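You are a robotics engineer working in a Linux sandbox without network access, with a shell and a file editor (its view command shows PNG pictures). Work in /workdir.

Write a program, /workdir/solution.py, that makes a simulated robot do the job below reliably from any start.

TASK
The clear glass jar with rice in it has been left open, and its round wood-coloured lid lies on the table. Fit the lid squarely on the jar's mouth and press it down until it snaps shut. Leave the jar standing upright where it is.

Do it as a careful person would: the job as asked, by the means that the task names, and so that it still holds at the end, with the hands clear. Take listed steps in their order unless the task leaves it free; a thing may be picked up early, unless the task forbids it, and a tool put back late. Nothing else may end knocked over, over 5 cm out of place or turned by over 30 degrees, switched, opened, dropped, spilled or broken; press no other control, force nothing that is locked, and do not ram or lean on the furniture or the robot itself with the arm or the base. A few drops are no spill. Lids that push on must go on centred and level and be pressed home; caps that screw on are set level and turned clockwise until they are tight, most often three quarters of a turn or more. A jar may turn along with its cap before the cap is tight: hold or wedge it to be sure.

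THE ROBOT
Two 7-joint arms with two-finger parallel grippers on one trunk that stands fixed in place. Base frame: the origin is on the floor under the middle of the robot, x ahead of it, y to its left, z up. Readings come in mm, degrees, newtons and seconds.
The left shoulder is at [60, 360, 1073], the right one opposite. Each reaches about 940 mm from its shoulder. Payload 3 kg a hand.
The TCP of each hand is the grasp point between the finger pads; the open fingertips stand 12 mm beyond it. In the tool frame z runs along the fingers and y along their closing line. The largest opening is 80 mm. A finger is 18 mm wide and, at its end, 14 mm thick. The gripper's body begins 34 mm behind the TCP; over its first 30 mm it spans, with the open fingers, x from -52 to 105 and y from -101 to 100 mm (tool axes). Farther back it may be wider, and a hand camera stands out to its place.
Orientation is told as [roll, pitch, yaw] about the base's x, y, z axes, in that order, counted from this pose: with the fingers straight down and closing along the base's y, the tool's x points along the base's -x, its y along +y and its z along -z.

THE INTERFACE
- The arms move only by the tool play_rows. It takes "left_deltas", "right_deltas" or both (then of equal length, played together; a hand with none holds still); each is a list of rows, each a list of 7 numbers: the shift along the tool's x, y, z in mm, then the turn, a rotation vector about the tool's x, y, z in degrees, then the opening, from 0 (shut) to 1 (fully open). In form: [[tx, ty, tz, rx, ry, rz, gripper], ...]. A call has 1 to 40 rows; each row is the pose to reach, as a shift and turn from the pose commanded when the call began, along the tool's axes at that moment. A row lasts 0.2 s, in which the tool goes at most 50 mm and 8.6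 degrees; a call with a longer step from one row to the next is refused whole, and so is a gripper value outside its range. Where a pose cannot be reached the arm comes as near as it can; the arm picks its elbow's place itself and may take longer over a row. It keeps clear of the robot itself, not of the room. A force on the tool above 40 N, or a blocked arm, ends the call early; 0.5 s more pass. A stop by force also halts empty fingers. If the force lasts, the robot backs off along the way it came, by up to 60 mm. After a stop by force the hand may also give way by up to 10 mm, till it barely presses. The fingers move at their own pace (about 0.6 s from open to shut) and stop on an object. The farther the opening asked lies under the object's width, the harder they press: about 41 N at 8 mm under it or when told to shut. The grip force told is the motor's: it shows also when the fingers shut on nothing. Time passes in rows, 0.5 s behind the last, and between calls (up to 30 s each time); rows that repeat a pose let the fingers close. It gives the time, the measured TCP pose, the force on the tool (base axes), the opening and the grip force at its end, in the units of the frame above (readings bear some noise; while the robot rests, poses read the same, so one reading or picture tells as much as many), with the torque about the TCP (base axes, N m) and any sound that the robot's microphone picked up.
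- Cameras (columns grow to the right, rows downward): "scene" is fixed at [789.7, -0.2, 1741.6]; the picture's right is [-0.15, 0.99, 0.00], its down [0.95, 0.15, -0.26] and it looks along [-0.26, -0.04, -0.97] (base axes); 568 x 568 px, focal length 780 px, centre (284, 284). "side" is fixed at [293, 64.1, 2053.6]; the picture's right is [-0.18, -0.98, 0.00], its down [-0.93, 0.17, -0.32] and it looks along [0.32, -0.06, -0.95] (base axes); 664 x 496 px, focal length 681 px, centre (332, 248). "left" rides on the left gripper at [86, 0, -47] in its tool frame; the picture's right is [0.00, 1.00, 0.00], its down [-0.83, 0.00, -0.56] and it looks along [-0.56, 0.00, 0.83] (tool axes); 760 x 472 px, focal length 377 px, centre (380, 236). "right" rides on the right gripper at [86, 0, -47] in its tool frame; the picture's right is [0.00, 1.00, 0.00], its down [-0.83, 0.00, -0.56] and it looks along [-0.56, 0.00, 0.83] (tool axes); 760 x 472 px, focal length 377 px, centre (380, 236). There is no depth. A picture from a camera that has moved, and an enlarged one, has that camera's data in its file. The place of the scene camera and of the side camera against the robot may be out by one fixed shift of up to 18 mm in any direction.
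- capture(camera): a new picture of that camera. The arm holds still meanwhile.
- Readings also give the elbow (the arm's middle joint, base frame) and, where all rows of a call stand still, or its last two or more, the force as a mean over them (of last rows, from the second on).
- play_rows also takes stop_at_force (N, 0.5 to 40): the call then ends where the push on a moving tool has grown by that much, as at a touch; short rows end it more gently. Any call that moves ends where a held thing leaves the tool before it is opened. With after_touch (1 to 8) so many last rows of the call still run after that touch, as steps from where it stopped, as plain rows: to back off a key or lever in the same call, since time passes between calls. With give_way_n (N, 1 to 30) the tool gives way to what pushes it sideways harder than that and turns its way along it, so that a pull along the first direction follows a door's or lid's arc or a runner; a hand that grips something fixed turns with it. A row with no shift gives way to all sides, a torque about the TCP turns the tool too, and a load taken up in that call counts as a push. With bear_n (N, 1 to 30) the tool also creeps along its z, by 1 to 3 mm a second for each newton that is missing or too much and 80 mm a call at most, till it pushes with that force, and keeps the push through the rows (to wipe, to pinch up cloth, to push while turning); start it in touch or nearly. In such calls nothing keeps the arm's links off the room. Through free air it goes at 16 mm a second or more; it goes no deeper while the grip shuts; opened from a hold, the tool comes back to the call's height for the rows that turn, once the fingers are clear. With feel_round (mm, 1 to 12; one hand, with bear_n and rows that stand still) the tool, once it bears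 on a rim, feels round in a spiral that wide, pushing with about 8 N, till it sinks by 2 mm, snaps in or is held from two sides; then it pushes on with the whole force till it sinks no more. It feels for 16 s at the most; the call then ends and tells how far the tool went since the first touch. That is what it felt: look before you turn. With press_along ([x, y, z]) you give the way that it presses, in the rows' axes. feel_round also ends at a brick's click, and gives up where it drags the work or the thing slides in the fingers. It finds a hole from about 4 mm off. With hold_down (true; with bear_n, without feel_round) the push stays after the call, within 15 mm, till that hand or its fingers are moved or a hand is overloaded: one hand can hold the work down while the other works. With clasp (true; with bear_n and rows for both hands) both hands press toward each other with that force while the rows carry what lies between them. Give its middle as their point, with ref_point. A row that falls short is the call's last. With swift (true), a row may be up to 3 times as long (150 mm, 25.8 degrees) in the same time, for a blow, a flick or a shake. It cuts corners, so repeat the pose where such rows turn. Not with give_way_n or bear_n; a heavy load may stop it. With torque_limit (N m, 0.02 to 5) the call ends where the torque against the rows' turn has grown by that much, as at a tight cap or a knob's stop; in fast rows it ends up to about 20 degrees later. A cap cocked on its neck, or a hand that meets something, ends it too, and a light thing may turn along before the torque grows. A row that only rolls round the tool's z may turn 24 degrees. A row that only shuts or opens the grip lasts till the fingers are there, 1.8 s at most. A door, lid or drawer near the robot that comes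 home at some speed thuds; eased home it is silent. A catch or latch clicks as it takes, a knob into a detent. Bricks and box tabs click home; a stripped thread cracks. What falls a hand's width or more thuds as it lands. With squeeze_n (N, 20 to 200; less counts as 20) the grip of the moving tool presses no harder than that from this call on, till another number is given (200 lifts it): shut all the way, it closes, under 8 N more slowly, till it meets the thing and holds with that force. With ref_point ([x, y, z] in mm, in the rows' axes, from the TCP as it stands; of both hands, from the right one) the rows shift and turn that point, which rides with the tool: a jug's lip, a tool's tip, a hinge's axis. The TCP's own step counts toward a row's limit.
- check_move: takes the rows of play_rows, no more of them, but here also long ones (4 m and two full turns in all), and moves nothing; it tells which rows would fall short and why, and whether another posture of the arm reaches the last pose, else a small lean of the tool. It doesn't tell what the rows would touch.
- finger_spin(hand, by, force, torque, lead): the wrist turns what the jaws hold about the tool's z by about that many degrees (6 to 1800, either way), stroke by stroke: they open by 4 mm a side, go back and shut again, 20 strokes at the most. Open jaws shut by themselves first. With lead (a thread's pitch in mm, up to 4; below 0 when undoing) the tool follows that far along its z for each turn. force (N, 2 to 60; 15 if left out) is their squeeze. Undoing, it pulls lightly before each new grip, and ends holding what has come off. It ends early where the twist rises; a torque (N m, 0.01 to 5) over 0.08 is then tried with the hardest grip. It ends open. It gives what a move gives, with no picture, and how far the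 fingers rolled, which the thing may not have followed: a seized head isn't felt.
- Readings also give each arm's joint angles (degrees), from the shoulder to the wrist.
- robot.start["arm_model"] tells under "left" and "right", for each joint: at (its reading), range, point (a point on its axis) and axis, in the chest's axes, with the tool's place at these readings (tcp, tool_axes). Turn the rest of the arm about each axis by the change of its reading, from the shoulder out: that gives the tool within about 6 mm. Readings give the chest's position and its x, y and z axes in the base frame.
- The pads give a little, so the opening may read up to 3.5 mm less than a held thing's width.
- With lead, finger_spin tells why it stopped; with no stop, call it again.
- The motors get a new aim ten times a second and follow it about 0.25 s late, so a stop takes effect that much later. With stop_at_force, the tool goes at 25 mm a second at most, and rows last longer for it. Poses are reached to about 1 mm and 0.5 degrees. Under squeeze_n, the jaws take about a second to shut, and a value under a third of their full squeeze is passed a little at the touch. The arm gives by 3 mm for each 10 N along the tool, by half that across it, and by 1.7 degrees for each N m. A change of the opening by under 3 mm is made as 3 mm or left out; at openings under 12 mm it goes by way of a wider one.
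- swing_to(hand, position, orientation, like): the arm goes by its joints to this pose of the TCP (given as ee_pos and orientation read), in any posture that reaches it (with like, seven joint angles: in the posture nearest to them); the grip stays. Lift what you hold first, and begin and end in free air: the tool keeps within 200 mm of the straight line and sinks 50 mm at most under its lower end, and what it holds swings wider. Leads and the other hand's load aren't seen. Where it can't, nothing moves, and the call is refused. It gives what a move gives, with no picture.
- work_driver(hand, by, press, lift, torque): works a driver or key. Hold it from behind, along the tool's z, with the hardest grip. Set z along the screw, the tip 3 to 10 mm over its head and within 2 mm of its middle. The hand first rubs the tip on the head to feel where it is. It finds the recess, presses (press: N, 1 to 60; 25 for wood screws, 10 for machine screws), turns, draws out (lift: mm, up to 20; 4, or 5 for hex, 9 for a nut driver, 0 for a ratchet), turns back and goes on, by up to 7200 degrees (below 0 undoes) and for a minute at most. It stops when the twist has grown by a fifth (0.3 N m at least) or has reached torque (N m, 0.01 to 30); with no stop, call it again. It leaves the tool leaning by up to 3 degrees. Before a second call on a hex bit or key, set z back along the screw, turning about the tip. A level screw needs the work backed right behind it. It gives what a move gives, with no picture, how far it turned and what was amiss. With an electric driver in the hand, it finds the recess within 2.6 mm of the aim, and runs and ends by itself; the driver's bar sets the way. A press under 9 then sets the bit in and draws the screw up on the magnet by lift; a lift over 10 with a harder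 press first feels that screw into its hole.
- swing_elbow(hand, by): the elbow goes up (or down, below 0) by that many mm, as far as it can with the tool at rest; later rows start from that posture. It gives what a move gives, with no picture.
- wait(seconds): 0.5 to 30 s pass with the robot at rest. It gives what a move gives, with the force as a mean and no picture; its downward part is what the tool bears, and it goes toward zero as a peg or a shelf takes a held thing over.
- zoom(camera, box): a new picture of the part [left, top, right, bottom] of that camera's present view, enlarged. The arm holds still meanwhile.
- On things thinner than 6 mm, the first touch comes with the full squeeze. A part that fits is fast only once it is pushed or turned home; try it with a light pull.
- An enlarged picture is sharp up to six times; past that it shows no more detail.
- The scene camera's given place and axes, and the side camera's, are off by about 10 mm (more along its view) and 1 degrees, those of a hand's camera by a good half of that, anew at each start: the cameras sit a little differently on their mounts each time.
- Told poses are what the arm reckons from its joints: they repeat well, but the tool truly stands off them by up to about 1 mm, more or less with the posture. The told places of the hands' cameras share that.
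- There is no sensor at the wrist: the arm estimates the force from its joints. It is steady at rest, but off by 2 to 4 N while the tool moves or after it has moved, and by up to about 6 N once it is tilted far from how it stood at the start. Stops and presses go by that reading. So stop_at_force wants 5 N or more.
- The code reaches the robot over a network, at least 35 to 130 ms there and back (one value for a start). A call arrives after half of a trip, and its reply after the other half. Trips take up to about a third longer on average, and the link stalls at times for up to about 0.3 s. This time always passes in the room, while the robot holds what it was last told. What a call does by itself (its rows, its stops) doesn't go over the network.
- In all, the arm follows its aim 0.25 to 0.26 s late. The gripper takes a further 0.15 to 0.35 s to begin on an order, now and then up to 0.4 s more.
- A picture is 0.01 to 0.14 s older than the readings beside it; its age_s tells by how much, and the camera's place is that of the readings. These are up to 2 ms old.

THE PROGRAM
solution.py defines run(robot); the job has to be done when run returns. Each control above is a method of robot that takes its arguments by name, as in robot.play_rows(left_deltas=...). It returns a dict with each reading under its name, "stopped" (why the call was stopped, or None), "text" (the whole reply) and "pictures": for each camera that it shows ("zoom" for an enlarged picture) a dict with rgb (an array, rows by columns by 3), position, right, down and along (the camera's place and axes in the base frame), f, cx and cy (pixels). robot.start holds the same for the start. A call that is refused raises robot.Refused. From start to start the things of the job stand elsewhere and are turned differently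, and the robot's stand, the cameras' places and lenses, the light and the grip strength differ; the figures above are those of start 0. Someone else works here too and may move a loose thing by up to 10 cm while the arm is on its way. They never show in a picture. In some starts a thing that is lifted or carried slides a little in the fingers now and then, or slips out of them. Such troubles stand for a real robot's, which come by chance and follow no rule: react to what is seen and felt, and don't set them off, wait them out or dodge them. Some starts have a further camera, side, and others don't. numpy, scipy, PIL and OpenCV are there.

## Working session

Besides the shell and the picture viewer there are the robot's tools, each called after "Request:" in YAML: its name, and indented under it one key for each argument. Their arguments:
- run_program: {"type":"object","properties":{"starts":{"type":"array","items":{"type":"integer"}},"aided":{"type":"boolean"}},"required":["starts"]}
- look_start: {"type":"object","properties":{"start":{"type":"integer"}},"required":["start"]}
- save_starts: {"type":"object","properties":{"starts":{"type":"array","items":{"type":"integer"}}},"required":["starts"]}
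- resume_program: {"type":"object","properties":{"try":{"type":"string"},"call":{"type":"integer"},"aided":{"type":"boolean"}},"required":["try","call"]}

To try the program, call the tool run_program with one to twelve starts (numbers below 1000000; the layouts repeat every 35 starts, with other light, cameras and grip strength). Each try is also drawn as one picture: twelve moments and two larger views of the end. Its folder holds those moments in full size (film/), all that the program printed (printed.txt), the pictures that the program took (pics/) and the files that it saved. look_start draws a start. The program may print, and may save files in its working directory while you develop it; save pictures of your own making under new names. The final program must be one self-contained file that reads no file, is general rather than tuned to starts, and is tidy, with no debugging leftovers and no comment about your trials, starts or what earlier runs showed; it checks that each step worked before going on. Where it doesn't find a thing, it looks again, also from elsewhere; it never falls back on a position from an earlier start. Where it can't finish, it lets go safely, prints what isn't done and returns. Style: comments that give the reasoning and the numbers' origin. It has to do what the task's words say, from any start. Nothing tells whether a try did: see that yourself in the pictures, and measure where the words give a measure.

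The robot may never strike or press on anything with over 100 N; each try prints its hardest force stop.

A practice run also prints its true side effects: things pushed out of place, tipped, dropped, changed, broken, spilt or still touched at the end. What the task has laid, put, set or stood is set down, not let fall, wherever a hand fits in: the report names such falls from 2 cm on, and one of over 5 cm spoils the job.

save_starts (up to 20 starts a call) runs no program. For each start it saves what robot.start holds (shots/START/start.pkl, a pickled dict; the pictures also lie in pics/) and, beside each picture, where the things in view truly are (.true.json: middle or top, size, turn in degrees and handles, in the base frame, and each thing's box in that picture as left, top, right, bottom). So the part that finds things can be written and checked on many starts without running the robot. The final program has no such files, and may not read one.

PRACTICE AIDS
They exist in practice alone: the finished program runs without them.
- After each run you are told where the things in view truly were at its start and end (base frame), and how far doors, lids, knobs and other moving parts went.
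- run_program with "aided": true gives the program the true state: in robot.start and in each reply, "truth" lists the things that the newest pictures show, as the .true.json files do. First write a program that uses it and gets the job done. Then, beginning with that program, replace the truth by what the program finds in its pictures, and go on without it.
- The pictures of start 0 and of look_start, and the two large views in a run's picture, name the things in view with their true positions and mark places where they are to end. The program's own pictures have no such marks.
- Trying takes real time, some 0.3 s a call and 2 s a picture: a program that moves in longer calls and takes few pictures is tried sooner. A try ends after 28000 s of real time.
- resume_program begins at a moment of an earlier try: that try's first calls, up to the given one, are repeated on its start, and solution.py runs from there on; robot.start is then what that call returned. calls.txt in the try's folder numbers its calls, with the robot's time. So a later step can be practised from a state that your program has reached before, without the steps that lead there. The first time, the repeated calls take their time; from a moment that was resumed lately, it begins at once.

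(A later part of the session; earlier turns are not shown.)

Request:
run_program:
  starts: [175,176,177,178,179,180,181,182,183,184,185,186]

```text
start 175: the program ran to its end; ended at 82 s after 60 calls; force stops 0; side effects: none; picture: runs/027_start175/film.png
truly, at the start (base frame, mm): glass storage jar middle [724.0, 122.0, 882.0], turned 71.0 degrees; lid middle [750.0, -170.0, 813.0], turned -90.0 degrees
truly, at the end (base frame, mm): glass storage jar middle [724.0, 122.0, 882.0], turned 71.0 degrees; lid middle [724.0, 122.0, 968.0], turned -115.0 degrees
The lid has snapped shut on the jar.

start 176: the program ran to its end; ended at 82 s after 62 calls; force stops 0; side effects: none; picture: runs/027_start176/film.png
truly, at the start (base frame, mm): glass storage jar middle [617.0, 156.0, 882.0], turned 94.0 degrees; lid middle [700.0, -170.0, 813.0], turned -90.0 degrees
truly, at the end (base frame, mm): glass storage jar middle [617.0, 156.0, 882.0], turned 94.0 degrees; lid middle [617.0, 156.0, 968.0], turned -114.0 degrees
The lid has snapped shut on the jar.

start 177: the program ran to its end; ended at 87 s after 64 calls; force stops 0; side effects: none; picture: runs/027_start177/film.png
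truly, at the start (base frame, mm): glass storage jar middle [731.0, 198.0, 882.0], turned 104.0 degrees; lid middle [800.0, -120.0, 813.0], turned -90.0 degrees
truly, at the end (base frame, mm): glass storage jar middle [731.0, 198.0, 882.0], turned 104.0 degrees; lid middle [731.0, 198.0, 967.0], turned -148.0 degrees
The grip slipped and was renewed.
The lid has snapped shut on the jar.

start 178: the program ran to its end; ended at 114 s after 70 calls; force stops 0; side effects: none; picture: runs/027_start178/film.png
truly, at the start (base frame, mm): glass storage jar middle [650.0, 51.0, 882.0], turned 157.0 degrees
truly, at the end (base frame, mm): glass storage jar middle [650.0, 51.0, 882.0], turned 157.0 degrees; lid middle [650.0, 51.0, 968.0], turned -136.0 degrees
truly, parts that move: left soft finger tip turns from 0 (shut) to 40 (open) degrees: -0 at the start, -0 to -0 on the way, -0 at the end; left soft finger upper link turns from 0 (shut) to 40 (open) degrees: -0.1 at the start, -0.1 to -0.1 on the way, -0.1 at the end; left soft finger lower link turns from 0 (shut) to 40 (open) degrees: -0.1 at the start, -0.1 to -0.1 on the way, -0.1 at the end; left soft finger root turns from 0 (shut) to 40 (open) degrees: -0.2 at the start, -0.2 to -0.2 on the way, -0.2 at the end
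The lid has snapped shut on the jar.

start 179: the program ran to its end; ended at 107 s after 72 calls; force stops 0; side effects: none; picture: runs/027_start179/film.png
truly, at the start (base frame, mm): glass storage jar middle [841.0, 161.0, 882.0], turned -68.0 degrees
truly, at the end (base frame, mm): glass storage jar middle [841.0, 161.0, 882.0], turned -68.0 degrees; lid middle [841.0, 161.0, 968.0], turned -115.0 degrees
The lid has snapped shut on the jar.

start 180: the program ran to its end; ended at 110 s after 69 calls; force stops 0; side effects: none; picture: runs/027_start180/film.png
truly, at the start (base frame, mm): glass storage jar middle [604.0, 103.0, 882.0], turned -114.0 degrees; lid middle [700.0, -70.0, 813.0], turned -90.0 degrees
truly, at the end (base frame, mm): glass storage jar middle [604.0, 103.0, 882.0], turned -114.0 degrees; lid middle [604.0, 104.0, 968.0], turned -134.0 degrees
truly, parts that move: left soft finger lower link turns from 0 (shut) to 40 (open) degrees: -0.1 at the start, -0.1 to -0.1 on the way, -0.1 at the end; left soft finger tip turns from 0 (shut) to 40 (open) degrees: -0 at the start, -0 to -0 on the way, -0 at the end; left soft finger upper link turns from 0 (shut) to 40 (open) degrees: -0.1 at the start, -0.1 to -0.1 on the way, -0.1 at the end
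The lid has snapped shut on the jar.

start 181: the program ran to its end; ended at 127 s after 91 calls; force stops 0; side effects: none; picture: runs/027_start181/film.png
truly, at the start (base frame, mm): glass storage jar middle [689.0, 140.0, 882.0], turned 19.0 degrees; lid middle [700.0, -120.0, 813.0], turned -90.0 degrees
truly, at the end (base frame, mm): glass storage jar middle [689.0, 140.0, 882.0], turned 19.0 degrees; lid middle [689.0, 140.0, 967.0], turned -135.0 degrees
Setback: the lid is not felt between the fingertips.
The lid has snapped shut on the jar.

start 182: the program ran to its end; ended at 82 s after 60 calls; force stops 0; side effects: none; picture: runs/027_start182/film.png
truly, at the start (base frame, mm): glass storage jar middle [708.0, 62.0, 882.0], turned 95.0 degrees; lid middle [700.0, -170.0, 813.0], turned -90.0 degrees
truly, at the end (base frame, mm): glass storage jar middle [708.0, 62.0, 882.0], turned 95.0 degrees; lid middle [708.0, 62.0, 968.0], turned -123.0 degrees
The lid has snapped shut on the jar.

start 183: the program ran to its end; ended at 160 s after 75 calls; force stops 0; side effects: none; picture: runs/027_start183/film.png
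truly, at the start (base frame, mm): glass storage jar middle [705.0, 51.0, 882.0], turned -120.0 degrees; lid middle [800.0, -120.0, 813.0], turned -90.0 degrees
truly, at the end (base frame, mm): glass storage jar middle [705.0, 51.0, 882.0], turned -120.0 degrees; lid middle [797.0, 11.0, 813.0], turned -107.0 degrees
truly, parts that move: left soft finger tip turns from 0 (shut) to 40 (open) degrees: -0 at the start, -0 to -0 on the way, -0 at the end; left soft finger upper link turns from 0 (shut) to 40 (open) degrees: -0.1 at the start, -0.1 to -0.1 on the way, -0.1 at the end; left soft finger lower link turns from 0 (shut) to 40 (open) degrees: -0.1 at the start, -0.1 to -0.1 on the way, -0.1 at the end
Setback: the lid is not felt between the fingertips.
Setback: the lid lies where the hands can't get at it.
Setback: the lid lies where the hands can't get at it.
Setback: the lid lies where the hands can't get at it.
Setback: the lid lies where the hands can't get at it.
Setback: the lid lies where the hands can't get at it.
Setback: the lid lies where the hands can't get at it.
Setback: the lid lies where the hands can't get at it.
Setback: the lid lies where the hands can't get at it.
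Setback: the lid lies where the hands can't get at it.
Setback: the lid lies where the hands can't get at it.
Not done: the jar is not shut.

start 184: the program ran to its end; ended at 170 s after 114 calls; force stops 0; side effects: none; picture: runs/027_start184/film.png
truly, at the start (base frame, mm): glass storage jar middle [687.0, 0.0, 882.0], turned -125.0 degrees; lid middle [750.0, -170.0, 813.0], turned -90.0 degrees
truly, at the end (base frame, mm): glass storage jar middle [687.0, 0.0, 882.0], turned -125.0 degrees; lid middle [687.0, 0.0, 968.0], turned -136.0 degrees
truly, parts that move: left soft finger tip turns from 0 (shut) to 40 (open) degrees: -0 at the start, -0 to -0 on the way, -0 at the end; left soft finger upper link turns from 0 (shut) to 40 (open) degrees: -0.1 at the start, -0.1 to -0.1 on the way, -0.1 at the end; left soft finger lower link turns from 0 (shut) to 40 (open) degrees: -0.1 at the start, -0.1 to -0.1 on the way, -0.1 at the end; left soft finger root turns from 0 (shut) to 40 (open) degrees: -0.2 at the start, -0.2 to -0.2 on the way, -0.2 at the end
Setback: the lid does not show level and home after the snap.
Setback: the lid does not show level and home after the snap.
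The lid has snapped shut on the jar.

start 185: the program ran to its end; ended at 138 s after 94 calls; force stops 0; side effects: none; picture: runs/027_start185/film.png
truly, at the start (base frame, mm): glass storage jar middle [795.0, 19.0, 882.0], turned 113.0 degrees; lid middle [750.0, -120.0, 813.0], turned -90.0 degrees
truly, at the end (base frame, mm): glass storage jar middle [795.0, 19.0, 882.0], turned 112.0 degrees; lid middle [795.0, 19.0, 968.0], turned -125.0 degrees
truly, parts that move: left soft finger tip turns from 0 (shut) to 40 (open) degrees: -0 at the start, -0 to -0 on the way, -0 at the end; left soft finger upper link turns from 0 (shut) to 40 (open) degrees: -0.1 at the start, -0.1 to -0.1 on the way, -0.1 at the end
Setback: the lid does not show level and home after the snap.
The lid has snapped shut on the jar.

start 186: the program ran to its end; ended at 79 s after 58 calls; force stops 0; side effects: none; picture: runs/027_start186/film.png
truly, at the start (base frame, mm): glass storage jar middle [651.0, 180.0, 882.0], turned 123.0 degrees; lid middle [700.0, -70.0, 813.0], turned -90.0 degrees
truly, at the end (base frame, mm): glass storage jar middle [651.0, 180.0, 882.0], turned 123.0 degrees; lid middle [651.0, 180.0, 968.0], turned -122.0 degrees
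The lid has snapped shut on the jar.
```

View /workdir/runs/027_start183/film.png

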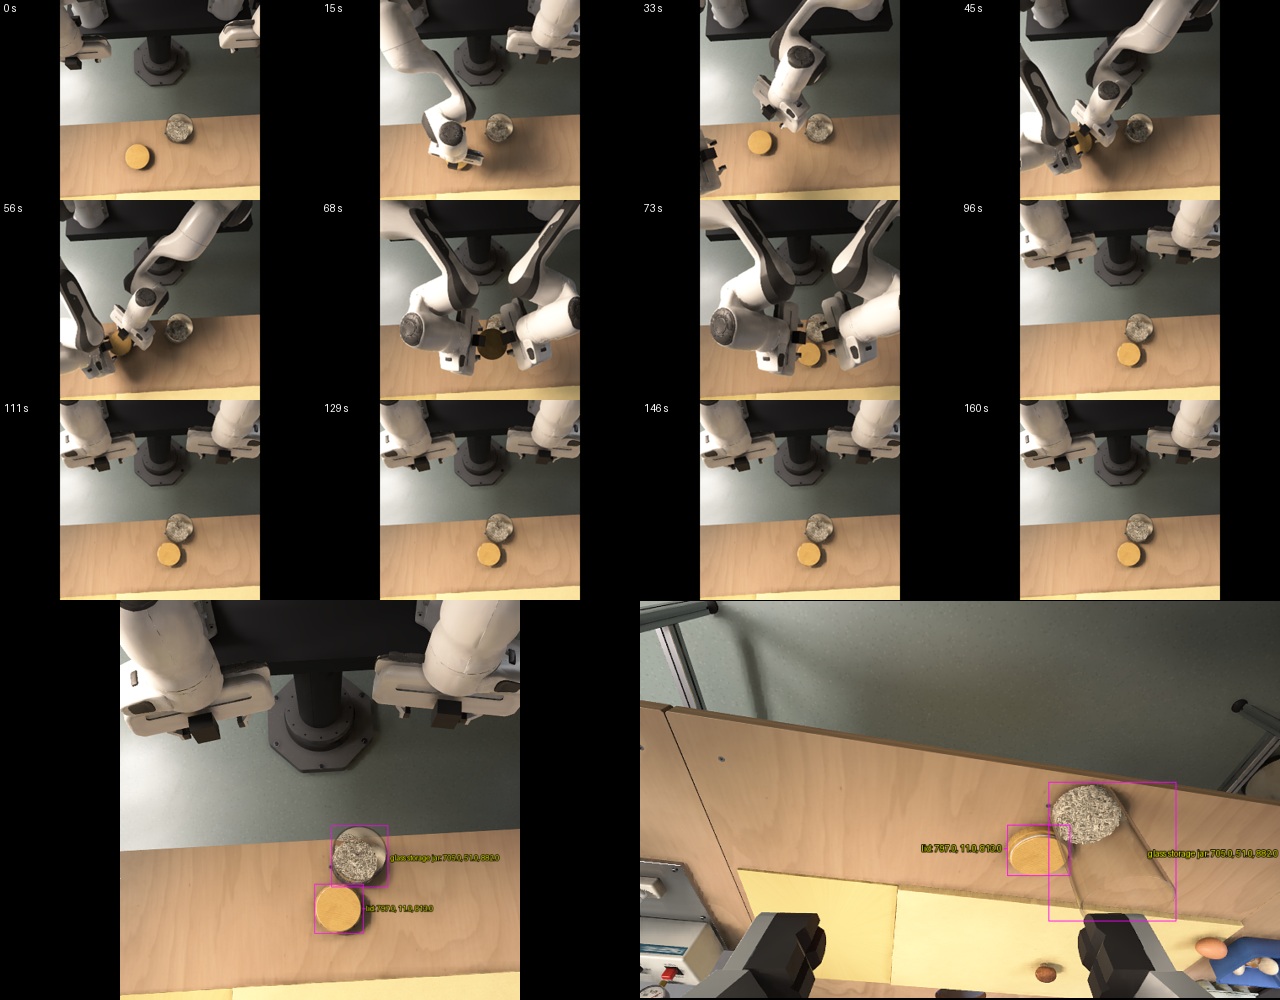

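```bash
cd /workdir && cat runs/027_start183/calls.txt | head -56| cut -c1-220 | paste - - - -; ls runs/027_start183 runs/027_start183/pics runs/027_start183/film; cat dev.py; cat ed.py; cat show.py; cat h.py; cat hooks.py
```

```text
1 1.3 s play_rows	2 1.4 s capture	3 1.5 s capture	4 5.8 s play_rows
5 5.9 s capture	6 7.2 s play_rows	7 14.7 s play_rows	8 17.7 s play_rows
9 18.7 s play_rows	10 23.4 s play_rows	11 26.2 s play_rows	12 28.2 s play_rows
13 28.2 s capture	14 28.3 s capture	15 33.1 s play_rows	16 33.1 s capture
17 33.2 s capture	18 34.8 s play_rows	19 39.0 s play_rows	20 39.1 s capture
21 39.1 s capture	22 42.9 s play_rows	23 43.0 s capture	24 43.1 s capture
25 44.7 s play_rows	26 47.2 s play_rows	27 48.2 s play_rows	28 49.1 s play_rows
29 50.3 s play_rows	30 51.9 s play_rows	31 51.9 s capture	32 52.0 s capture
33 55.2 s play_rows	34 56.0 s play_rows	35 56.1 s capture	36 56.1 s capture
37 62.1 s play_rows	38 67.6 s play_rows	39 68.5 s play_rows	40 69.3 s play_rows
41 70.4 s play_rows	42 71.8 s play_rows	43 73.0 s play_rows	44 73.8 s play_rows
45 76.5 s play_rows	46 76.6 s capture	47 76.7 s capture	48 87.8 s play_rows
49 87.9 s capture	50 88.0 s capture	51 96.1 s play_rows	52 96.1 s capture
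53 96.2 s capture	54 103.5 s play_rows	55 103.6 s capture	56 103.7 s capture
runs/027_start183:
calls.txt
film
film.png
pics
printed.txt
solution.py

runs/027_start183/film:
00_0s.png
01_15s.png
02_33s.png
03_45s.png
04_56s.png
05_68s.png
06_73s.png
07_96s.png
08_111s.png
09_129s.png
10_146s.png
11_160s.png

runs/027_start183/pics:
000_left.json
000_left.png
000_right.json
000_right.png
000_scene.json
000_scene.png
002_left.json
002_left.png
003_right.json
003_right.png
006_right.json
006_right.png
016_left.json
016_left.png
017_right.json
017_right.png
020_left.json
020_left.png
021_right.json
021_right.png
025_left.json
025_left.png
026_right.json
026_right.png
028_left.json
028_left.png
029_right.json
029_right.png
038_left.json
038_left.png
039_right.json
039_right.png
043_left.json
043_left.png
044_right.json
044_right.png
057_left.json
057_left.png
058_right.json
058_right.png
061_left.json
061_left.png
062_right.json
062_right.png
065_left.json
065_left.png
066_right.json
066_right.png
069_left.json
069_left.png
070_right.json
070_right.png
073_left.json
073_left.png
074_right.json
074_right.png
077_left.json
077_left.png
078_right.json
078_right.png
081_left.json
081_left.png
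082_right.json
082_right.png
085_left.json
085_left.png
086_right.json
086_right.png
089_left.json
089_left.png
090_right.json
090_right.png
092_left.json
092_left.png
093_right.json
093_right.png


# ======== development logging only ========
import pickle as _pk, sys as _sys, time as _time, functools as _ft
np.set_printoptions(precision=1, suppress=True, linewidth=200)
_D = dict(truth={}, looks=[])
def _log(*a):
    with open('log.txt', 'a') as f: print(*a, file=f)
def _tr():
    return ' '.join(f"{k[:3]}{[round(c) for c in t['centre']]}t{t.get('tilt')}".replace(' ', '') for k, t in _D['truth'].items() if k in ('lid', 'glass storage jar'))
def _who():
    f = _sys._getframe(2); names = []
    while f:
        if isinstance(f.f_locals.get('self'), Job) and f.f_code.co_name not in ('attempt', '<genexpr>', '<listcomp>', '_look'): names.append(f.f_code.co_name)
        f = f.f_back
    return '/'.join(names[::-1])
class _Robot:
    def __init__(s, r): s.r = r; s.start = r.start; s.Refused = r.Refused
    def __getattr__(s, k): return getattr(s.r, k)
    def capture(s, **k):
        r = s.r.capture(**k); _D['truth'].update({t['name']: t for t in r.get('truth', [])}); return r
_play = Arms.play
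def _play2(s, path, **kw):
    ok = _play(s, path, **kw); r = s.reading
    ex = {k: str(v)[:70] for k, v in r.items() if not k.startswith(('left_', 'right_', 'chest', 'left j', 'right j')) and k not in ('text', 'truth', 'pictures', 'clock', 'stopped')}
    _log(f"{r['clock']:5.1f} {_who()}", *[f"{h[0]} {s.poses()[h][0]} e{s.lag(h)} F{s.force(h)} g{r[h+'_finger_gap']}" for h in path[0]], ex or '')
    return ok
Arms.play = _play2
_fit = Scene.fit
def _fit2(s, pics, thing):
    try: q, chi = _fit(s, pics, thing)
    except OutOfSight:
        _log('      OUT OF SIGHT', _who(), thing); raise
    t = _D['truth'].get('lid' if thing == 'lid' else 'glass storage jar')
    c = s.lid + 12.5 * turn(s.lid_tilt)[:, 2] if thing == 'lid' else s.jar + 82 * UP
    _log(f"      FIT {_who()} {thing} right #{pics[0].get('n')} {'ok' if q > .6 and chi < 7 else 'NO'} n={len(pics)} q={q:.2f} chi={chi:.1f} {s.state[PARTS[thing]]} err {c - t['centre'] if t else ''}")
    return q, chi
Scene.fit = _fit2
_look0 = Job.look
def _look(self, *a):
    P = _look0(self, *a)
    for p in P:
        p['n'] = len(_D['looks'])
        _D['looks'].append(dict(pic={**p, 'rgb': cv2.imencode('.png', p['rgb'], [cv2.IMWRITE_PNG_COMPRESSION, 1])[1]}, tag=_who(), truth=dict(_D['truth']), state=self.scene.state.copy(), cov=self.scene.covariance.copy(), table=self.scene.table))
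    _log('      LOOK', _who(), _tr(), 'felt', self.felt_lid(), 'table %.1f' % self.scene.table)
    return P
Job.look = _look
_run = run
def run(robot):
    try: _run(_Robot(robot))
    finally: _pk.dump(_D['looks'], open('data.pkl', 'wb'))
_rice = rice_spot
def rice_spot(P, table):
    s = _rice(P, table); t = _D['truth'].get('glass storage jar')
    _log('      RICE', _who(), s, 'err', (s - t['centre'])[:2] if t and s is not None else '')
    return s
class Ed:
    def __init__(s,f='core.py'): s.f=f; s.t=open(f).read()
    def rep(s,a,b):
        assert s.t.count(a)==1,(s.t.count(a),a); s.t=s.t.replace(a,b)
    def span(s,a,b,new):
        i=s.t.index(a); j=s.t.index(b,i+1); s.t=s.t[:i]+new+s.t[j:]
    def save(s):
        open(s.f,'w').write(s.t); open('solution.py','w').write(open('core.py').read()+open('dev.py').read())
import pickle,sys,cv2,numpy as np
import core
def load(d):
    D=pickle.load(open(d+'/data.pkl','rb'))
    for x in D: x['pic']['rgb']=cv2.imdecode(x['pic']['rgb'],1)
    return D
if __name__=='__main__':
    D=load(sys.argv[1]); idx=[int(a) for a in sys.argv[2:]]; ims=[]; W=760 if len(idx)<=4 else 506; C=2 if len(idx)<=4 else 3
    for i in idx:
        d=D[i]; im=d['pic']['rgb'].copy()
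        im=cv2.resize(im,(W,W*472//760),interpolation=cv2.INTER_AREA); cv2.putText(im,f"{i} {d['tag']} {d['pic']['name']}",(5,18),0,.6,(0,255,0),2); ims.append(im)
    while len(ims)%C: ims.append(ims[0]*0)
    cv2.imwrite('pics/a.png',np.vstack([np.hstack(ims[i:i+C]) for i in range(0,len(ims),C)])[...,::-1])
def _sink(s):
    # make the lid slide in the clasp by slackening it
    a = s.arms
    a.glide({h: (t - 0.0 * inward(x), x) for h, (t, x) in a.poses().items()}, 30)
    for i in range(3):
        a.glide(shifted(a.aims, -40 * UP), 200); a.glide(shifted(a.aims, 40 * UP), 200)
        s.see_held_lid(s.look())
        if s.felt_lid()[2] - s.scene.lid[2] > 4.5: break
    a.reading['stopped'] = 'left the tool'; s.catch()
_HOOKS = {
 (689,140): [(_after,'lift_to',_sink)],     # 111
 (654,173): [(_after,'bring_to_jar',_sink)],     # 123
 (651,180): [(_after,'grip',_fail),(_after,'steer_lid',_fail)],     # 116
}

# ---- fault injection for practice only
import os as _os
_START = int(_os.getcwd().rsplit('start', 1)[-1]) if 'start' in _os.getcwd() else -1
_log('cwd', _os.getcwd())
_once = set()
def _first(k):
    if k in _once: return False
    _once.add(k); return True
def _after(name, fn):
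    f0 = getattr(Job, name)
    def f(s, *a, **k):
        r = f0(s, *a, **k)
        if _first((name, fn)): _log('HOOK after', name); fn(s)
        return r
    setattr(Job, name, f)
def _before(name, fn):
    f0 = getattr(Job, name)
    def f(s, *a, **k):
        if _first((name, fn)): _log('HOOK before', name); fn(s)
        return f0(s, *a, **k)
    setattr(Job, name, f)
def _jar(dx, dy):
    def fn(s): s.scene.state[5:7] += [dx, dy]
    return fn
def _lid(dx, dy):
    def fn(s): s.scene.state[0:2] += [dx, dy]
    return fn
def _askew(dx, dy):
    def fn(s):
        s.arms.glide(shifted(s.arms.aims, 12 * UP), 15); s.arms.glide(shifted(s.arms.aims, np.array([dx, dy, 0.])), 15)
        s.arms.glide(shifted(s.arms.aims, -3 * UP), 15)
    return fn
def _drop(s): s.let_go(); raise Setback('HOOK dropped')
def _fail(s): raise Setback('HOOK')
def _setup(robot):
    t = {x['name']: x['centre'] for x in robot.start['truth']}
    key = tuple(int(v) for v in t['glass storage jar'][:2])
    for h in _HOOKS.get(key, []): h[0](*h[1:])
_run1 = run
def run(robot):
    _setup(robot); _run1(robot)
```

```bash
cd /workdir && cp core.py core_v2.py && cat core.py dev.py > solution.py; cat st.sh js.py; ls
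```

```text
# fit statistics of a run number
python - "$@" <<'P'
import sys,glob,re,numpy as np
np.set_printoptions(precision=1,suppress=True,linewidth=200)
S={}
for n in sys.argv[1:]:
  for f in glob.glob(f'runs/{n}_*/log.txt'):
    for l in open(f):
        m=re.search(r'FIT (\S+) (\w+) (\w+) #(\d+) (\w+) n=(\d+) q=(\S+) chi=(\S+) .* err (.*)',l)
        if m: S.setdefault((m[1],m[2]),[]).append((m[5]=='ok',float(m[7]),float(m[8]),m[3]=='right',*([float(x) for x in m[9].strip('[] ').split()] or [np.nan]*3)))
for k,v in S.items():
    v=np.array(v,float); ok=v[:,0]>0; e=v[ok&((v[:,3]>0)|k[0].startswith('press')),4:]
    print(k[0],k[1],f'{ok.sum()}/{len(v)}','q',(np.sort(v[:,1])[:3]*100).round(),round(np.median(v[:,1])*100),'chi',np.sort(v[:,2])[-2:],*(('err',np.nanmean(e,0),np.nanmax(abs(e),0)) if np.isfinite(e).any() else ()))
P
import sys,glob,re,json,numpy as np
np.set_printoptions(precision=1,suppress=True,linewidth=200)
def jar(s):
    for f in glob.glob(f'shots/{s%35}/pics/*.true.json'):
        for t in json.load(open(f))['things']:
            if t['name'].startswith('glass'): return np.array(t['centre'][:2])
for n in sys.argv[1:]:
  for f in sorted(glob.glob(f'runs/{n}_*/log.txt')):
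    s=int(re.search(r'start(\d+)',f)[1]); T=jar(s); L=open(f).read().splitlines()
    J=[(float(m[1]),np.array(m[2].split(),float)) for l in L for m in [re.search(r' jar right.*q=(\S+) chi=\S+ \[(.*?)\]',l)] if m]
    if not J or T is None: continue
    st=[l for l in L if 'steer_lid l' in l][-1]; F=[np.array(x.split(),float) for x in re.findall(r'F\[(.*?)\]',st)]
    m=[np.array(m[1].split(),float) for l in L for m in [re.search(r'look_at_mouth lid.*chi=\S+ \[(.*?)\]',l)] if m]
    print(s,[q for q,_ in J][:3],'first',J[0][1]-T,'used',J[-2][1]-T,'rest-used',m[0][:2]-J[-2][1],'F',F[0]+F[1],len(J))
__pycache__
aided.py
base.py
coarse.py
collect.py
core.py
core_v1.py
core_v2.py
data
dev.py
drag.py
e1.py
ed.py
est.py
h.py
hooks.py
js.py
last.sh
mont.py
motion.py
pics
refit.py
runs
shots
show.py
solution.py
st.sh
start0
t1.py
t10.py
t11.py
t12.py
t13.py
t14.py
t15.py
t16.py
t17.py
t2.py
t3.py
t3b.py
t4.py
t5.py
t6.py
t7.py
t8.py
t9.py
tools_truth.py
x1.py
```

Request:
run_program:
  starts: [163,184,185,161,181,183]
  aided: true

```text
start 163: the program ran to its end; ended at 82 s after 60 calls; force stops 0; side effects: none; picture: runs/028_start163/film.png
truly, at the start (base frame, mm): glass storage jar middle [694.0, 214.0, 882.0], turned 116.0 degrees; lid middle [750.0, -70.0, 813.0], turned -90.0 degrees
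truly, at the end (base frame, mm): glass storage jar middle [694.0, 214.0, 882.0], turned 116.0 degrees; lid middle [694.0, 214.0, 967.0], turned -115.0 degrees
The lid has snapped shut on the jar.

start 184: the program ran to its end; ended at 111 s after 71 calls; force stops 0; side effects: none; picture: runs/028_start184/film.png
truly, at the start (base frame, mm): glass storage jar middle [687.0, 0.0, 882.0], turned -125.0 degrees; lid middle [750.0, -170.0, 813.0], turned -90.0 degrees
truly, at the end (base frame, mm): glass storage jar middle [687.0, 0.0, 882.0], turned -125.0 degrees; lid middle [687.0, 0.0, 968.0], turned -139.0 degrees
truly, parts that move: left soft finger tip turns from 0 (shut) to 40 (open) degrees: -0 at the start, -0 to -0 on the way, -0 at the end; left soft finger upper link turns from 0 (shut) to 40 (open) degrees: -0.1 at the start, -0.1 to -0.1 on the way, -0.1 at the end; left soft finger lower link turns from 0 (shut) to 40 (open) degrees: -0.1 at the start, -0.1 to -0.1 on the way, -0.1 at the end
The lid has snapped shut on the jar.

start 185: the program ran to its end; ended at 143 s after 97 calls; force stops 0; side effects: none; picture: runs/028_start185/film.png
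truly, at the start (base frame, mm): glass storage jar middle [795.0, 19.0, 882.0], turned 113.0 degrees; lid middle [750.0, -120.0, 813.0], turned -90.0 degrees
truly, at the end (base frame, mm): glass storage jar middle [795.0, 19.0, 882.0], turned 112.0 degrees; lid middle [795.0, 19.0, 968.0], turned -125.0 degrees
truly, parts that move: left soft finger tip turns from 0 (shut) to 40 (open) degrees: -0 at the start, -0 to -0 on the way, -0 at the end; left soft finger upper link turns from 0 (shut) to 40 (open) degrees: -0.1 at the start, -0.1 to -0.1 on the way, -0.1 at the end
Setback: the lid does not show level and home after the snap.
The lid has snapped shut on the jar.

start 161: the program ran to its end; ended at 104 s after 68 calls; force stops 0; side effects: none; picture: runs/028_start161/film.png
truly, at the start (base frame, mm): glass storage jar middle [734.0, 213.0, 882.0], turned 108.0 degrees; lid middle [800.0, -120.0, 813.0], turned -90.0 degrees
truly, at the end (base frame, mm): glass storage jar middle [734.0, 213.0, 882.0], turned 107.0 degrees; lid middle [734.0, 213.0, 968.0], turned -141.0 degrees
The jar does not show where it was; looking for it.
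The lid has snapped shut on the jar.

start 181: the program ran to its end; ended at 128 s after 91 calls; force stops 0; side effects: none; picture: runs/028_start181/film.png
truly, at the start (base frame, mm): glass storage jar middle [689.0, 140.0, 882.0], turned 19.0 degrees; lid middle [700.0, -120.0, 813.0], turned -90.0 degrees
truly, at the end (base frame, mm): glass storage jar middle [689.0, 140.0, 882.0], turned 19.0 degrees; lid middle [689.0, 140.0, 968.0], turned -129.0 degrees
Setback: the lid is not felt between the fingertips.
The lid has snapped shut on the jar.

start 183: the program ran to its end; ended at 116 s after 71 calls; force stops 0; side effects: none; picture: runs/028_start183/film.png
truly, at the start (base frame, mm): glass storage jar middle [705.0, 51.0, 882.0], turned -120.0 degrees; lid middle [800.0, -120.0, 813.0], turned -90.0 degrees
truly, at the end (base frame, mm): glass storage jar middle [705.0, 51.0, 882.0], turned -120.0 degrees; lid middle [705.0, 51.0, 968.0], turned -138.0 degrees
truly, parts that move: left soft finger root turns from 0 (shut) to 40 (open) degrees: -0.2 at the start, -0.2 to -0.2 on the way, -0.2 at the end; left soft finger tip turns from 0 (shut) to 40 (open) degrees: -0 at the start, -0 to -0 on the way, -0 at the end; left soft finger upper link turns from 0 (shut) to 40 (open) degrees: -0.1 at the start, -0.1 to -0.1 on the way, -0.1 at the end; left soft finger lower link turns from 0 (shut) to 40 (open) degrees: -0.1 at the start, -0.1 to -0.1 on the way, -0.1 at the end
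The lid has snapped shut on the jar.
```

```bash
cd /workdir && for s in 163 184 185 161 181 183; do echo == $s; grep -n "press\|look_at_mouth" runs/028_start$s/log.txt | grep "FIT\|heard\|LOOK press" | cut -c1-230; done; echo; grep -n "press" runs/028_start185/log.txt | cut -c1-200 | head -24
```

```text
== 163
50:      FIT lies_square/look_at_mouth lid right #20 ok n=2 q=0.95 chi=0.6 [693.5 214.  956.8   0.1  -0. ] err [-0.5 -0.   1.3]
55:      LOOK press gla[694,214,882]t0 lid[694,214,968]t0 felt None table 800.8
56:      FIT press/check_lid lid right #22 ok n=1 q=0.97 chi=0.6 [693.6 213.9 956.8   0.2  -0. ] err [-0.4 -0.1  1.3]
59: 71.5 press l [703.  214.  991.1] e[0.4 0.1 4.7] F[0.9 0.  9.6] g0.0 {'heard': 'snap'}
65:      LOOK press gla[694,214,882]t0 lid[694,214,967]t0 felt None table 800.8
66:      FIT press lid right #23 ok n=1 q=0.89 chi=0.9 [693.2 212.6 956.4   0.7  -0.4] err [-0.9 -1.5  1.9]
== 184
64:      FIT lies_square/look_at_mouth lid right #23 ok n=2 q=0.89 chi=0.9 [687.5   0.3 956.6  -0.1  -0.1] err [0.5 0.3 1.1]
69:      LOOK press gla[687,0,882]t0 lid[687,0,968]t0 felt None table 800.3
70:      FIT press/check_lid lid right #25 ok n=1 q=0.97 chi=0.6 [687.5   0.1 956.6  -0.1  -0.1] err [0.5 0.2 1.1]
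71: 99.1 press l [696.6  -0.  992.7] e[0. 0. 0.] F[ 0.7 -0.1  1.2] g0.0 {'heard': 'snap', 'stopped in row 11 (left hand)': 'the force on the tool changed by as much as was asked; the commanded p'}
79:      LOOK press gla[687,0,882]t0 lid[687,0,968]t0 felt None table 800.3
80:      FIT press lid right #26 ok n=1 q=0.99 chi=0.6 [687.4  -0.4 956.8   0.   -0.3] err [ 0.3 -0.4  1.3]
== 185
64:      FIT lies_square/look_at_mouth lid right #23 ok n=2 q=0.90 chi=0.7 [794.9  17.5 956.8   0.1  -0.1] err [-0.1 -1.6  1.3]
69:      LOOK press gla[795,19,882]t0 lid[795,19,968]t0 felt None table 801.3
70:      FIT press/check_lid lid right #25 ok n=1 q=0.76 chi=0.8 [794.9  17.6 956.9   0.1  -0.1] err [-0.1 -1.4  1.4]
71: 92.8 press l [798.6  16.1 994.9] e[0. 0. 0.] F[ 0.3 -1.9  0.2] g0.0 {'heard': 'snap', 'stopped in row 11 (left hand)': 'the force on the tool changed by as much as was asked; the commanded p'}
79:      LOOK press gla[795,19,882]t0 lid[795,19,968]t0 felt None table 801.3
80:      FIT press lid right #26 ok n=1 q=0.77 chi=0.6 [794.5  16.9 957.3   0.1  -0.1] err [-0.5 -2.1  1.8]
106:      FIT lies_square/look_at_mouth lid right #31 ok n=2 q=0.90 chi=0.7 [794.9  17.9 957.   -0.1  -0.1] err [-0.1 -1.1  1.5]
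111:      LOOK press gla[795,19,882]t0 lid[795,19,968]t0 felt None table 801.3
112:      FIT press/check_lid lid right #33 ok n=1 q=0.82 chi=0.5 [794.9  17.9 956.9  -0.   -0.1] err [-0.1 -1.   1.4]
122:      LOOK press gla[795,19,882]t0 lid[795,19,968]t0 felt None table 801.3
123:      FIT press lid right #34 ok n=1 q=0.86 chi=0.4 [794.7  18.  956.8  -0.1   0.1] err [-0.3 -1.   1.3]
== 161
58:      FIT lies_square/look_at_mouth lid right #24 ok n=2 q=0.93 chi=0.5 [734.1 212.8 956.7  -0.1   0.1] err [ 0.1 -0.2  1.2]
63:      LOOK press gla[734,213,882]t0 lid[734,213,968]t0 felt None table 801.1
64:      FIT press/check_lid lid right #26 ok n=1 q=0.90 chi=0.5 [734.1 212.9 956.7  -0.1   0.1] err [ 0.1 -0.1  1.2]
65: 92.2 press l [743.4 212.5 993.3] e[0. 0. 0.] F[0.2 0.3 1.2] g0.0 {'heard': 'snap', 'stopped in row 11 (left hand)': 'the force on the tool changed by as much as was asked; the commanded p'}
73:      LOOK press gla[734,213,882]t0 lid[734,213,968]t0 felt None table 801.1
74:      FIT press lid right #27 ok n=1 q=0.90 chi=0.5 [734.5 213.2 956.7  -0.2   0. ] err [0.5 0.3 1.2]
== 181
83:      FIT lies_square/look_at_mouth lid right #32 ok n=2 q=0.96 chi=0.4 [689.  139.1 955.8  -0.   -0. ] err [ 0.  -0.9  0.3]
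88:      LOOK press gla[689,140,882]t0 lid[689,140,968]t0 felt None table 800.3
89:      FIT press/check_lid lid right #34 ok n=1 q=0.99 chi=0.7 [688.9 139.1 955.8  -0.   -0. ] err [-0.1 -0.9  0.3]
90:115.9 press l [698.6 139.5 993.2] e[0. 0. 0.] F[ 0.3 -0.5  1.7] g0.0 {'heard': 'snap', 'stopped in row 10 (left hand)': 'the force on the tool changed by as much as was asked; the commanded p'}
98:      LOOK press gla[689,140,882]t0 lid[689,140,968]t0 felt None table 800.3
99:      FIT press lid right #35 ok n=1 q=0.97 chi=0.6 [688.5 138.8 956.1   0.2  -0.3] err [-0.6 -1.2  0.6]
== 183
76:      FIT lies_square/look_at_mouth lid right #23 ok n=2 q=0.93 chi=0.8 [705.7  51.2 956.4  -0.2  -0.1] err [0.6 0.3 0.9]
81:      LOOK press gla[705,51,882]t0 lid[705,51,968]t0 felt None table 800.7
82:      FIT press/check_lid lid right #25 ok n=1 q=0.78 chi=0.6 [705.6  51.3 956.5  -0.2  -0.1] err [0.6 0.3 1. ]
83:104.5 press l [714.6  51.  994.4] e[0. 0. 0.] F[1.6 1.8 0.7] g0.0 {'heard': 'snap', 'stopped in row 10 (left hand)': 'the force on the tool changed by as much as was asked; the commanded p'}
91:      LOOK press gla[705,51,882]t0 lid[705,51,968]t0 felt None table 800.7
92:      FIT press lid right #26 ok n=1 q=0.74 chi=1.1 [705.8  49.6 957.   -0.3  -0.5] err [ 0.7 -1.3  1.5]

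65: 84.4 press l [ 779.3  140.  1027.4] e[-0.5 -0.3 -0.3] F[ 0.9 -1.8 -0.4] g74.9 r [ 766.6 -103.3 1027.4] e[-0.5 -0.1 -0.3] F[-1.9  1.9 -1.9] g75.9 
66: 85.6 press r [ 714.6 -121.  1007.1] e[-0.3  0.1  0.3] F[ 0.2  0.6 -2.1] g75.9 
67: 88.4 press l [ 798.1   15.9 1036.2] e[-1.  -0.4  0.1] F[ 1.  -1.6 -0.8] g0.0 
68: 89.5 press l [ 798.4   16.3 1005.8] e[-0.7 -0.  -0.3] F[ 1.1 -2.1 -1.3] g0.0 
69:      LOOK press gla[795,19,882]t0 lid[795,19,968]t0 felt None table 801.3
70:      FIT press/check_lid lid right #25 ok n=1 q=0.76 chi=0.8 [794.9  17.6 956.9   0.1  -0.1] err [-0.1 -1.4  1.4]
71: 92.8 press l [798.6  16.1 994.9] e[0. 0. 0.] F[ 0.3 -1.9  0.2] g0.0 {'heard': 'snap', 'stopped in row 11 (left hand)': 'the force on the tool changed by as much as was asked; the commanded p'}
72: 93.8 press l [798.6  16.1 994.9] e[0. 0. 3.] F[ 0.  -1.6  3.7] g0.0 
73: 94.8 press l [798.6  16.1 994.9] e[ 0.2 -0.1  6. ] F[-0.8 -1.1  7.7] g0.0 
74: 95.8 press l [798.5  16.1 994.9] e[ 0.5 -0.3  9. ] F[ 1.3 -2.3 11.5] g0.0 
75: 96.8 press l [798.4  16.1 994.9] e[ 0.4 -0.3 12. ] F[ 0.6 -1.8 15.5] g0.0 
76: 97.8 press l [798.4  16.1 994.8] e[ 0.5 -0.3 14.9] F[-0.3 -1.2 19.5] g0.0 
77: 99.2 press l [798.2  16.2 995. ] e[-0.2  0.1  0.2] F[ 0.5 -1.6  1.2] g0.0 
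78:100.6 press l [ 798.1   16.8 1054.9] e[-0.3  0.7  0.1] F[ 0.7 -2.3 -1.5] g0.0 
79:      LOOK press gla[795,19,882]t0 lid[795,19,968]t0 felt None table 801.3
80:      FIT press lid right #26 ok n=1 q=0.77 chi=0.6 [794.5  16.9 957.3   0.1  -0.1] err [-0.5 -2.1  1.8]
107:120.5 press l [ 779.8  140.3 1027.3] e[-0.1 -0.5 -0.6] F[ 0.4 -2.3 -0.6] g76.2 r [ 766.7 -102.6 1028.3] e[-0.4  0.1  0.4] F[-1.   1.1 -0.2] g75.9 
108:122.5 press r [ 714.8 -120.1 1007.3] e[-0.1  0.6  0.3] F[-1.6 -0.1 -0.6] g75.9 
109:125.1 press l [ 799.2   16.9 1036.9] e[0.1 0.1 0.6] F[ 0.9 -2.4 -0.3] g0.0 
110:126.5 press l [ 799.1   16.6 1006.9] e[-0.  -0.2  0.6] F[ 0.5 -1.4 -0.1] g0.0 
111:      LOOK press gla[795,19,882]t0 lid[795,19,968]t0 felt None table 801.3
112:      FIT press/check_lid lid right #33 ok n=1 q=0.82 chi=0.5 [794.9  17.9 956.9  -0.   -0.1] err [-0.1 -1.   1.4]
113:129.7 press l [799.5  16.8 995.3] e[0. 0. 0.] F[-0.6 -2.8 -0.1] g0.0 {'stopped in row 11 (left hand)': 'the force on the tool changed by as much as was asked; the commanded p'}
114:130.7 press l [799.6  16.8 995.2] e[0.1 0.  2.9] F[-1.5 -2.2  3.5] g0.0 
```

```bash
cd /workdir && grep -n "jar right\|RICE" runs/028_start161/log.txt | cut -c1-200; echo; grep -n -B6 -A10 "catch" runs/028_start181/log.txt | cut -c1-260 | head -40
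```

```text
3:      RICE survey/find_jar [721.9 202.7   0. ] err [-12.1 -10.3]
8:      RICE pick_up/check_jar [741. 213.   0.] err [7. 0.]
36:      RICE put_on_jar/seek_jar/find_jar [738. 210.   0.] err [ 4. -3.]
40:      FIT put_on_jar/bring_to_jar jar right #16 ok n=2 q=0.98 chi=1.2 [734.5 212.5] err [ 0.5 -0.5  1.1]
44:      FIT put_on_jar/set_in jar right #18 ok n=2 q=0.95 chi=0.5 [734.4 212.6] err [ 0.4 -0.4  1.1]
48:      FIT put_on_jar/set_in jar right #20 ok n=2 q=0.93 chi=0.5 [734.4 212.6] err [ 0.4 -0.4  1.1]
52:      FIT put_on_jar/set_in jar right #22 ok n=2 q=0.88 chi=0.2 [734.4 212.7] err [ 0.4 -0.3  1.1]

23-      FIT pick_up/check_lid lid right #8 ok n=2 q=0.86 chi=1.1 [ 698.9 -119.1  800.4   -0.    -0. ] err [-1.1  0.9 -0.1]
24- 32.0 pick_up/grip l [674.5 -84.8 822.8] e[-1.7  4.2 -0. ] F[-6.6  9.3  1.5] g76.8 r [ 713.3 -160.9  823.9] e[ 3.3 -5.6  1.1] F[  6.9 -10.8   0.3] g77.5 
25- 32.8 pick_up/grip l [674.5 -84.8 822.8] e[-1.7  4.2 -0.6] F[-6.6  9.2  1.7] g76.8 r [ 713.3 -160.9  823.9] e[ 3.3 -5.6  1.6] F[  6.9 -10.7   0.3] g77.5 
26-      LOOK pick_up gla[689,140,882]t0 lid[701,-119,814]t1 felt [ 701.2 -119.8  800.9   -0.8   -0.7] table 800.4
27-      FIT pick_up/see_held_lid lid right #10 ok n=2 q=0.88 chi=0.9 [ 701.2 -119.6  801.4   -0.8   -0.9] err [ 0.  -0.4 -0.1]
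28- 35.9 put_on_jar/bring_to_jar/lift_to/carry l [674.6 -83.6 851.9] e[0. 0. 0.] F[-0.1  2.3 -0.3] g76.8 r [ 715.  -162.   854.6] e[0. 0. 0.] F[ 0.2 -2.3 -2.6] g74.9 {'stopped in row 7 (left hand)': 'the held thing left the tool; the commanded pose is now the 
29: 37.2 put_on_jar/bring_to_jar/lift_to/carry/catch/grip l [678.  -89.3 853.5] e[-0.5  0.1  0.3] F[0.5 1.1 0.7] g75.6 r [ 710.8 -155.6  852.5] e[-1.1  0.2 -0.7] F[ 0.2 -1.5 -0.7] g76.0 
30: 38.0 put_on_jar/bring_to_jar/lift_to/carry/catch/grip l [678.2 -90.3 852.4] e[-0.3 -0.9 -0.3] F[1.2 0.9 0.8] g75.6 r [ 710.8 -155.4  853.5] e[-1.1  0.4 -0.2] F[ 0.4 -1.2 -1.4] g76.0 
31- 38.8 withdraw/let_go l [677.9 -91.1 852. ] e[-0.3 -0.8 -0.4] F[1.7 0.2 0.3] g75.6 r [ 710.1 -154.5  853.1] e[-0.7  0.9 -0.4] F[ 1.4 -1.  -0.5] g76.0 
32- 40.2 withdraw/let_go l [669.3 -79.7 853.1] e[-0.6 -0.7  0.7] F[ 2.1 -0.7  0.2] g75.6 r [ 714.1 -168.5  852.5] e[-0.7  0.3 -1. ] F[-1.1 -0.2 -0.5] g76.0 
33- 42.8 withdraw l [ 668.8  -79.  1080.6] e[-1.1  0.   0.2] F[ 1.7  0.9 -0.4] g75.6 r [ 713.8 -168.7 1079.9] e[-1.   0.1 -0.5] F[-0.8  0.8 -1.3] g76.0 
34- 46.6 survey/go_to_lookout l [ 519.5  170.8 1129.9] e[-0.5  0.8 -0.1] F[-0.8 -0.8  0.1] g75.6 r [ 519.  -170.3 1129.9] e[-1.  -0.3 -0.1] F[0.4 0.5 0.5] g76.0 
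35-      LOOK survey gla[689,140,882]t0 lid[705,-121,813]t0 felt None table 800.4
36-      RICE survey/find_jar [682. 140.   0.] err [-7.  0.]
37-      FIT survey/find_lid lid right #12 ok n=2 q=0.87 chi=1.8 [ 710.5 -121.2  795.9    0.1    0.1] err [ 5.5 -0.2 -4.6]
38- 51.6 pick_up l [ 636.7  -34.5 1007.6] e[-0.7 -0.5 -0.7] F[ 0.1  0.3 -1.3] g75.6 r [ 748.4 -228.2 1007.3] e[-1.  -0.1 -1. ] F[-1.7 -1.4 -0.5] g76.0 
39-      LOOK pick_up gla[689,140,882]t0 lid[705,-121,813]t0 felt None table 800.4
40-      FIT pick_up/check_lid lid right #14 ok n=2 q=0.84 chi=2.0 [ 703.6 -120.4  799.5    0.1    0.1] err [-1.4  0.6 -1. ]
```

```bash
cd /workdir && sed -n 27,42p runs/028_start161/log.txt | cut -c1-220; python show.py runs/028_start161 12 13 16 17
```

```text
      FIT pick_up/see_held_lid lid right #10 ok n=2 q=0.91 chi=0.7 [ 804.6 -121.6  801.5   -0.9   -0.5] err [ 0.4 -0.4  1. ]
 36.5 put_on_jar/bring_to_jar/lift_to/carry l [ 781.7  -83.3 1025.1] e[-0.5  4.8 -1.4] F[-8.4 10.6  0.2] g76.9 r [ 811.7 -164.9 1026.2] e[ 2.8 -7.3  0.8] F[  7.8 -10.6  -1.8] g77.2 
 43.9 put_on_jar/bring_to_jar/carry l [ 781.   218.9 1032.8] e[1.8 7.7 0.6] F[ 6.3  9.4 -0.5] g77.2 r [ 754.7  133.9 1031.3] e[-0.9 -4.5 -0.9] F[-4.1 -9.8 -0.3] g77.2 
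      LOOK put_on_jar/bring_to_jar gla[734,213,882]t0 lid[775,174,1026]t1 felt [ 776.   174.2 1013.4    1.1   -0.7] table 801.1
      FIT put_on_jar/bring_to_jar/see_held_lid lid right #12 ok n=2 q=0.90 chi=0.8 [ 776.2  174.2 1013.8    1.2   -0.6] err [ 1.  -0.1  0.3]
      OUT OF SIGHT put_on_jar/bring_to_jar jar
 46.8 put_on_jar/seek_jar/lift_to/carry l [ 781.2  218.8 1084.3] e[2.  7.6 1.1] F[ 5.1 10.8 -0.9] g77.2 r [ 755.1  134.1 1082. ] e[-0.5 -4.3 -1.2] F[ -5.1 -10.   -1.3] g77.2 
 55.0 put_on_jar/seek_jar/carry l [ 695.1 -107.6 1086.3] e[ 1.7  5.2 -0.7] F[-1.8 11.5  0.4] g77.5 r [ 694.4 -194.  1086.7] e[ 1.  -6.8 -0.3] F[  3.8 -10.4  -1.2] g77.5 
      LOOK put_on_jar/seek_jar gla[734,213,882]t0 lid[703,-151,1076]t1 felt [ 702.9 -151.  1064.    -0.5   -0.2] table 801.1
      RICE put_on_jar/seek_jar/find_jar [738. 210.   0.] err [ 4. -3.]
 65.6 put_on_jar/bring_to_jar/carry l [ 697.3  283.9 1027.7] e[2.1 7.2 1.7] F[ 7.2 12.5 -0.5] g77.5 r [ 663.3  204.9 1023.6] e[-1.6 -3.8 -2.4] F[ -7.1 -12.   -1.3] g77.5 
      LOOK put_on_jar/bring_to_jar gla[734,213,882]t0 lid[687,242,1015]t3 felt [ 688.2  242.1 1003.2    3.4   -1.8] table 801.1
      FIT put_on_jar/bring_to_jar/see_held_lid lid right #16 ok n=2 q=0.96 chi=1.1 [ 688.1  241.8 1003.4    2.4   -1.8] err [ 0.7 -0.7  0.9]
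      FIT put_on_jar/bring_to_jar jar right #16 ok n=2 q=0.98 chi=1.2 [734.5 212.5] err [ 0.5 -0.5  1.1]
 69.0 put_on_jar/set_in/carry l [ 749.7  256.4 1006.3] e[2.1 8.  2. ] F[ 8.4 10.7  1.4] g77.5 r [ 707.5  180.4 1001.3] e[-2.4 -2.8 -3. ] F[-8.1 -9.3 -1.9] g77.5 
      LOOK put_on_jar/set_in gla[734,213,882]t0 lid[735,214,994]t4 felt [736.4 215.5 982.6   3.9  -2.5] table 801.1
```

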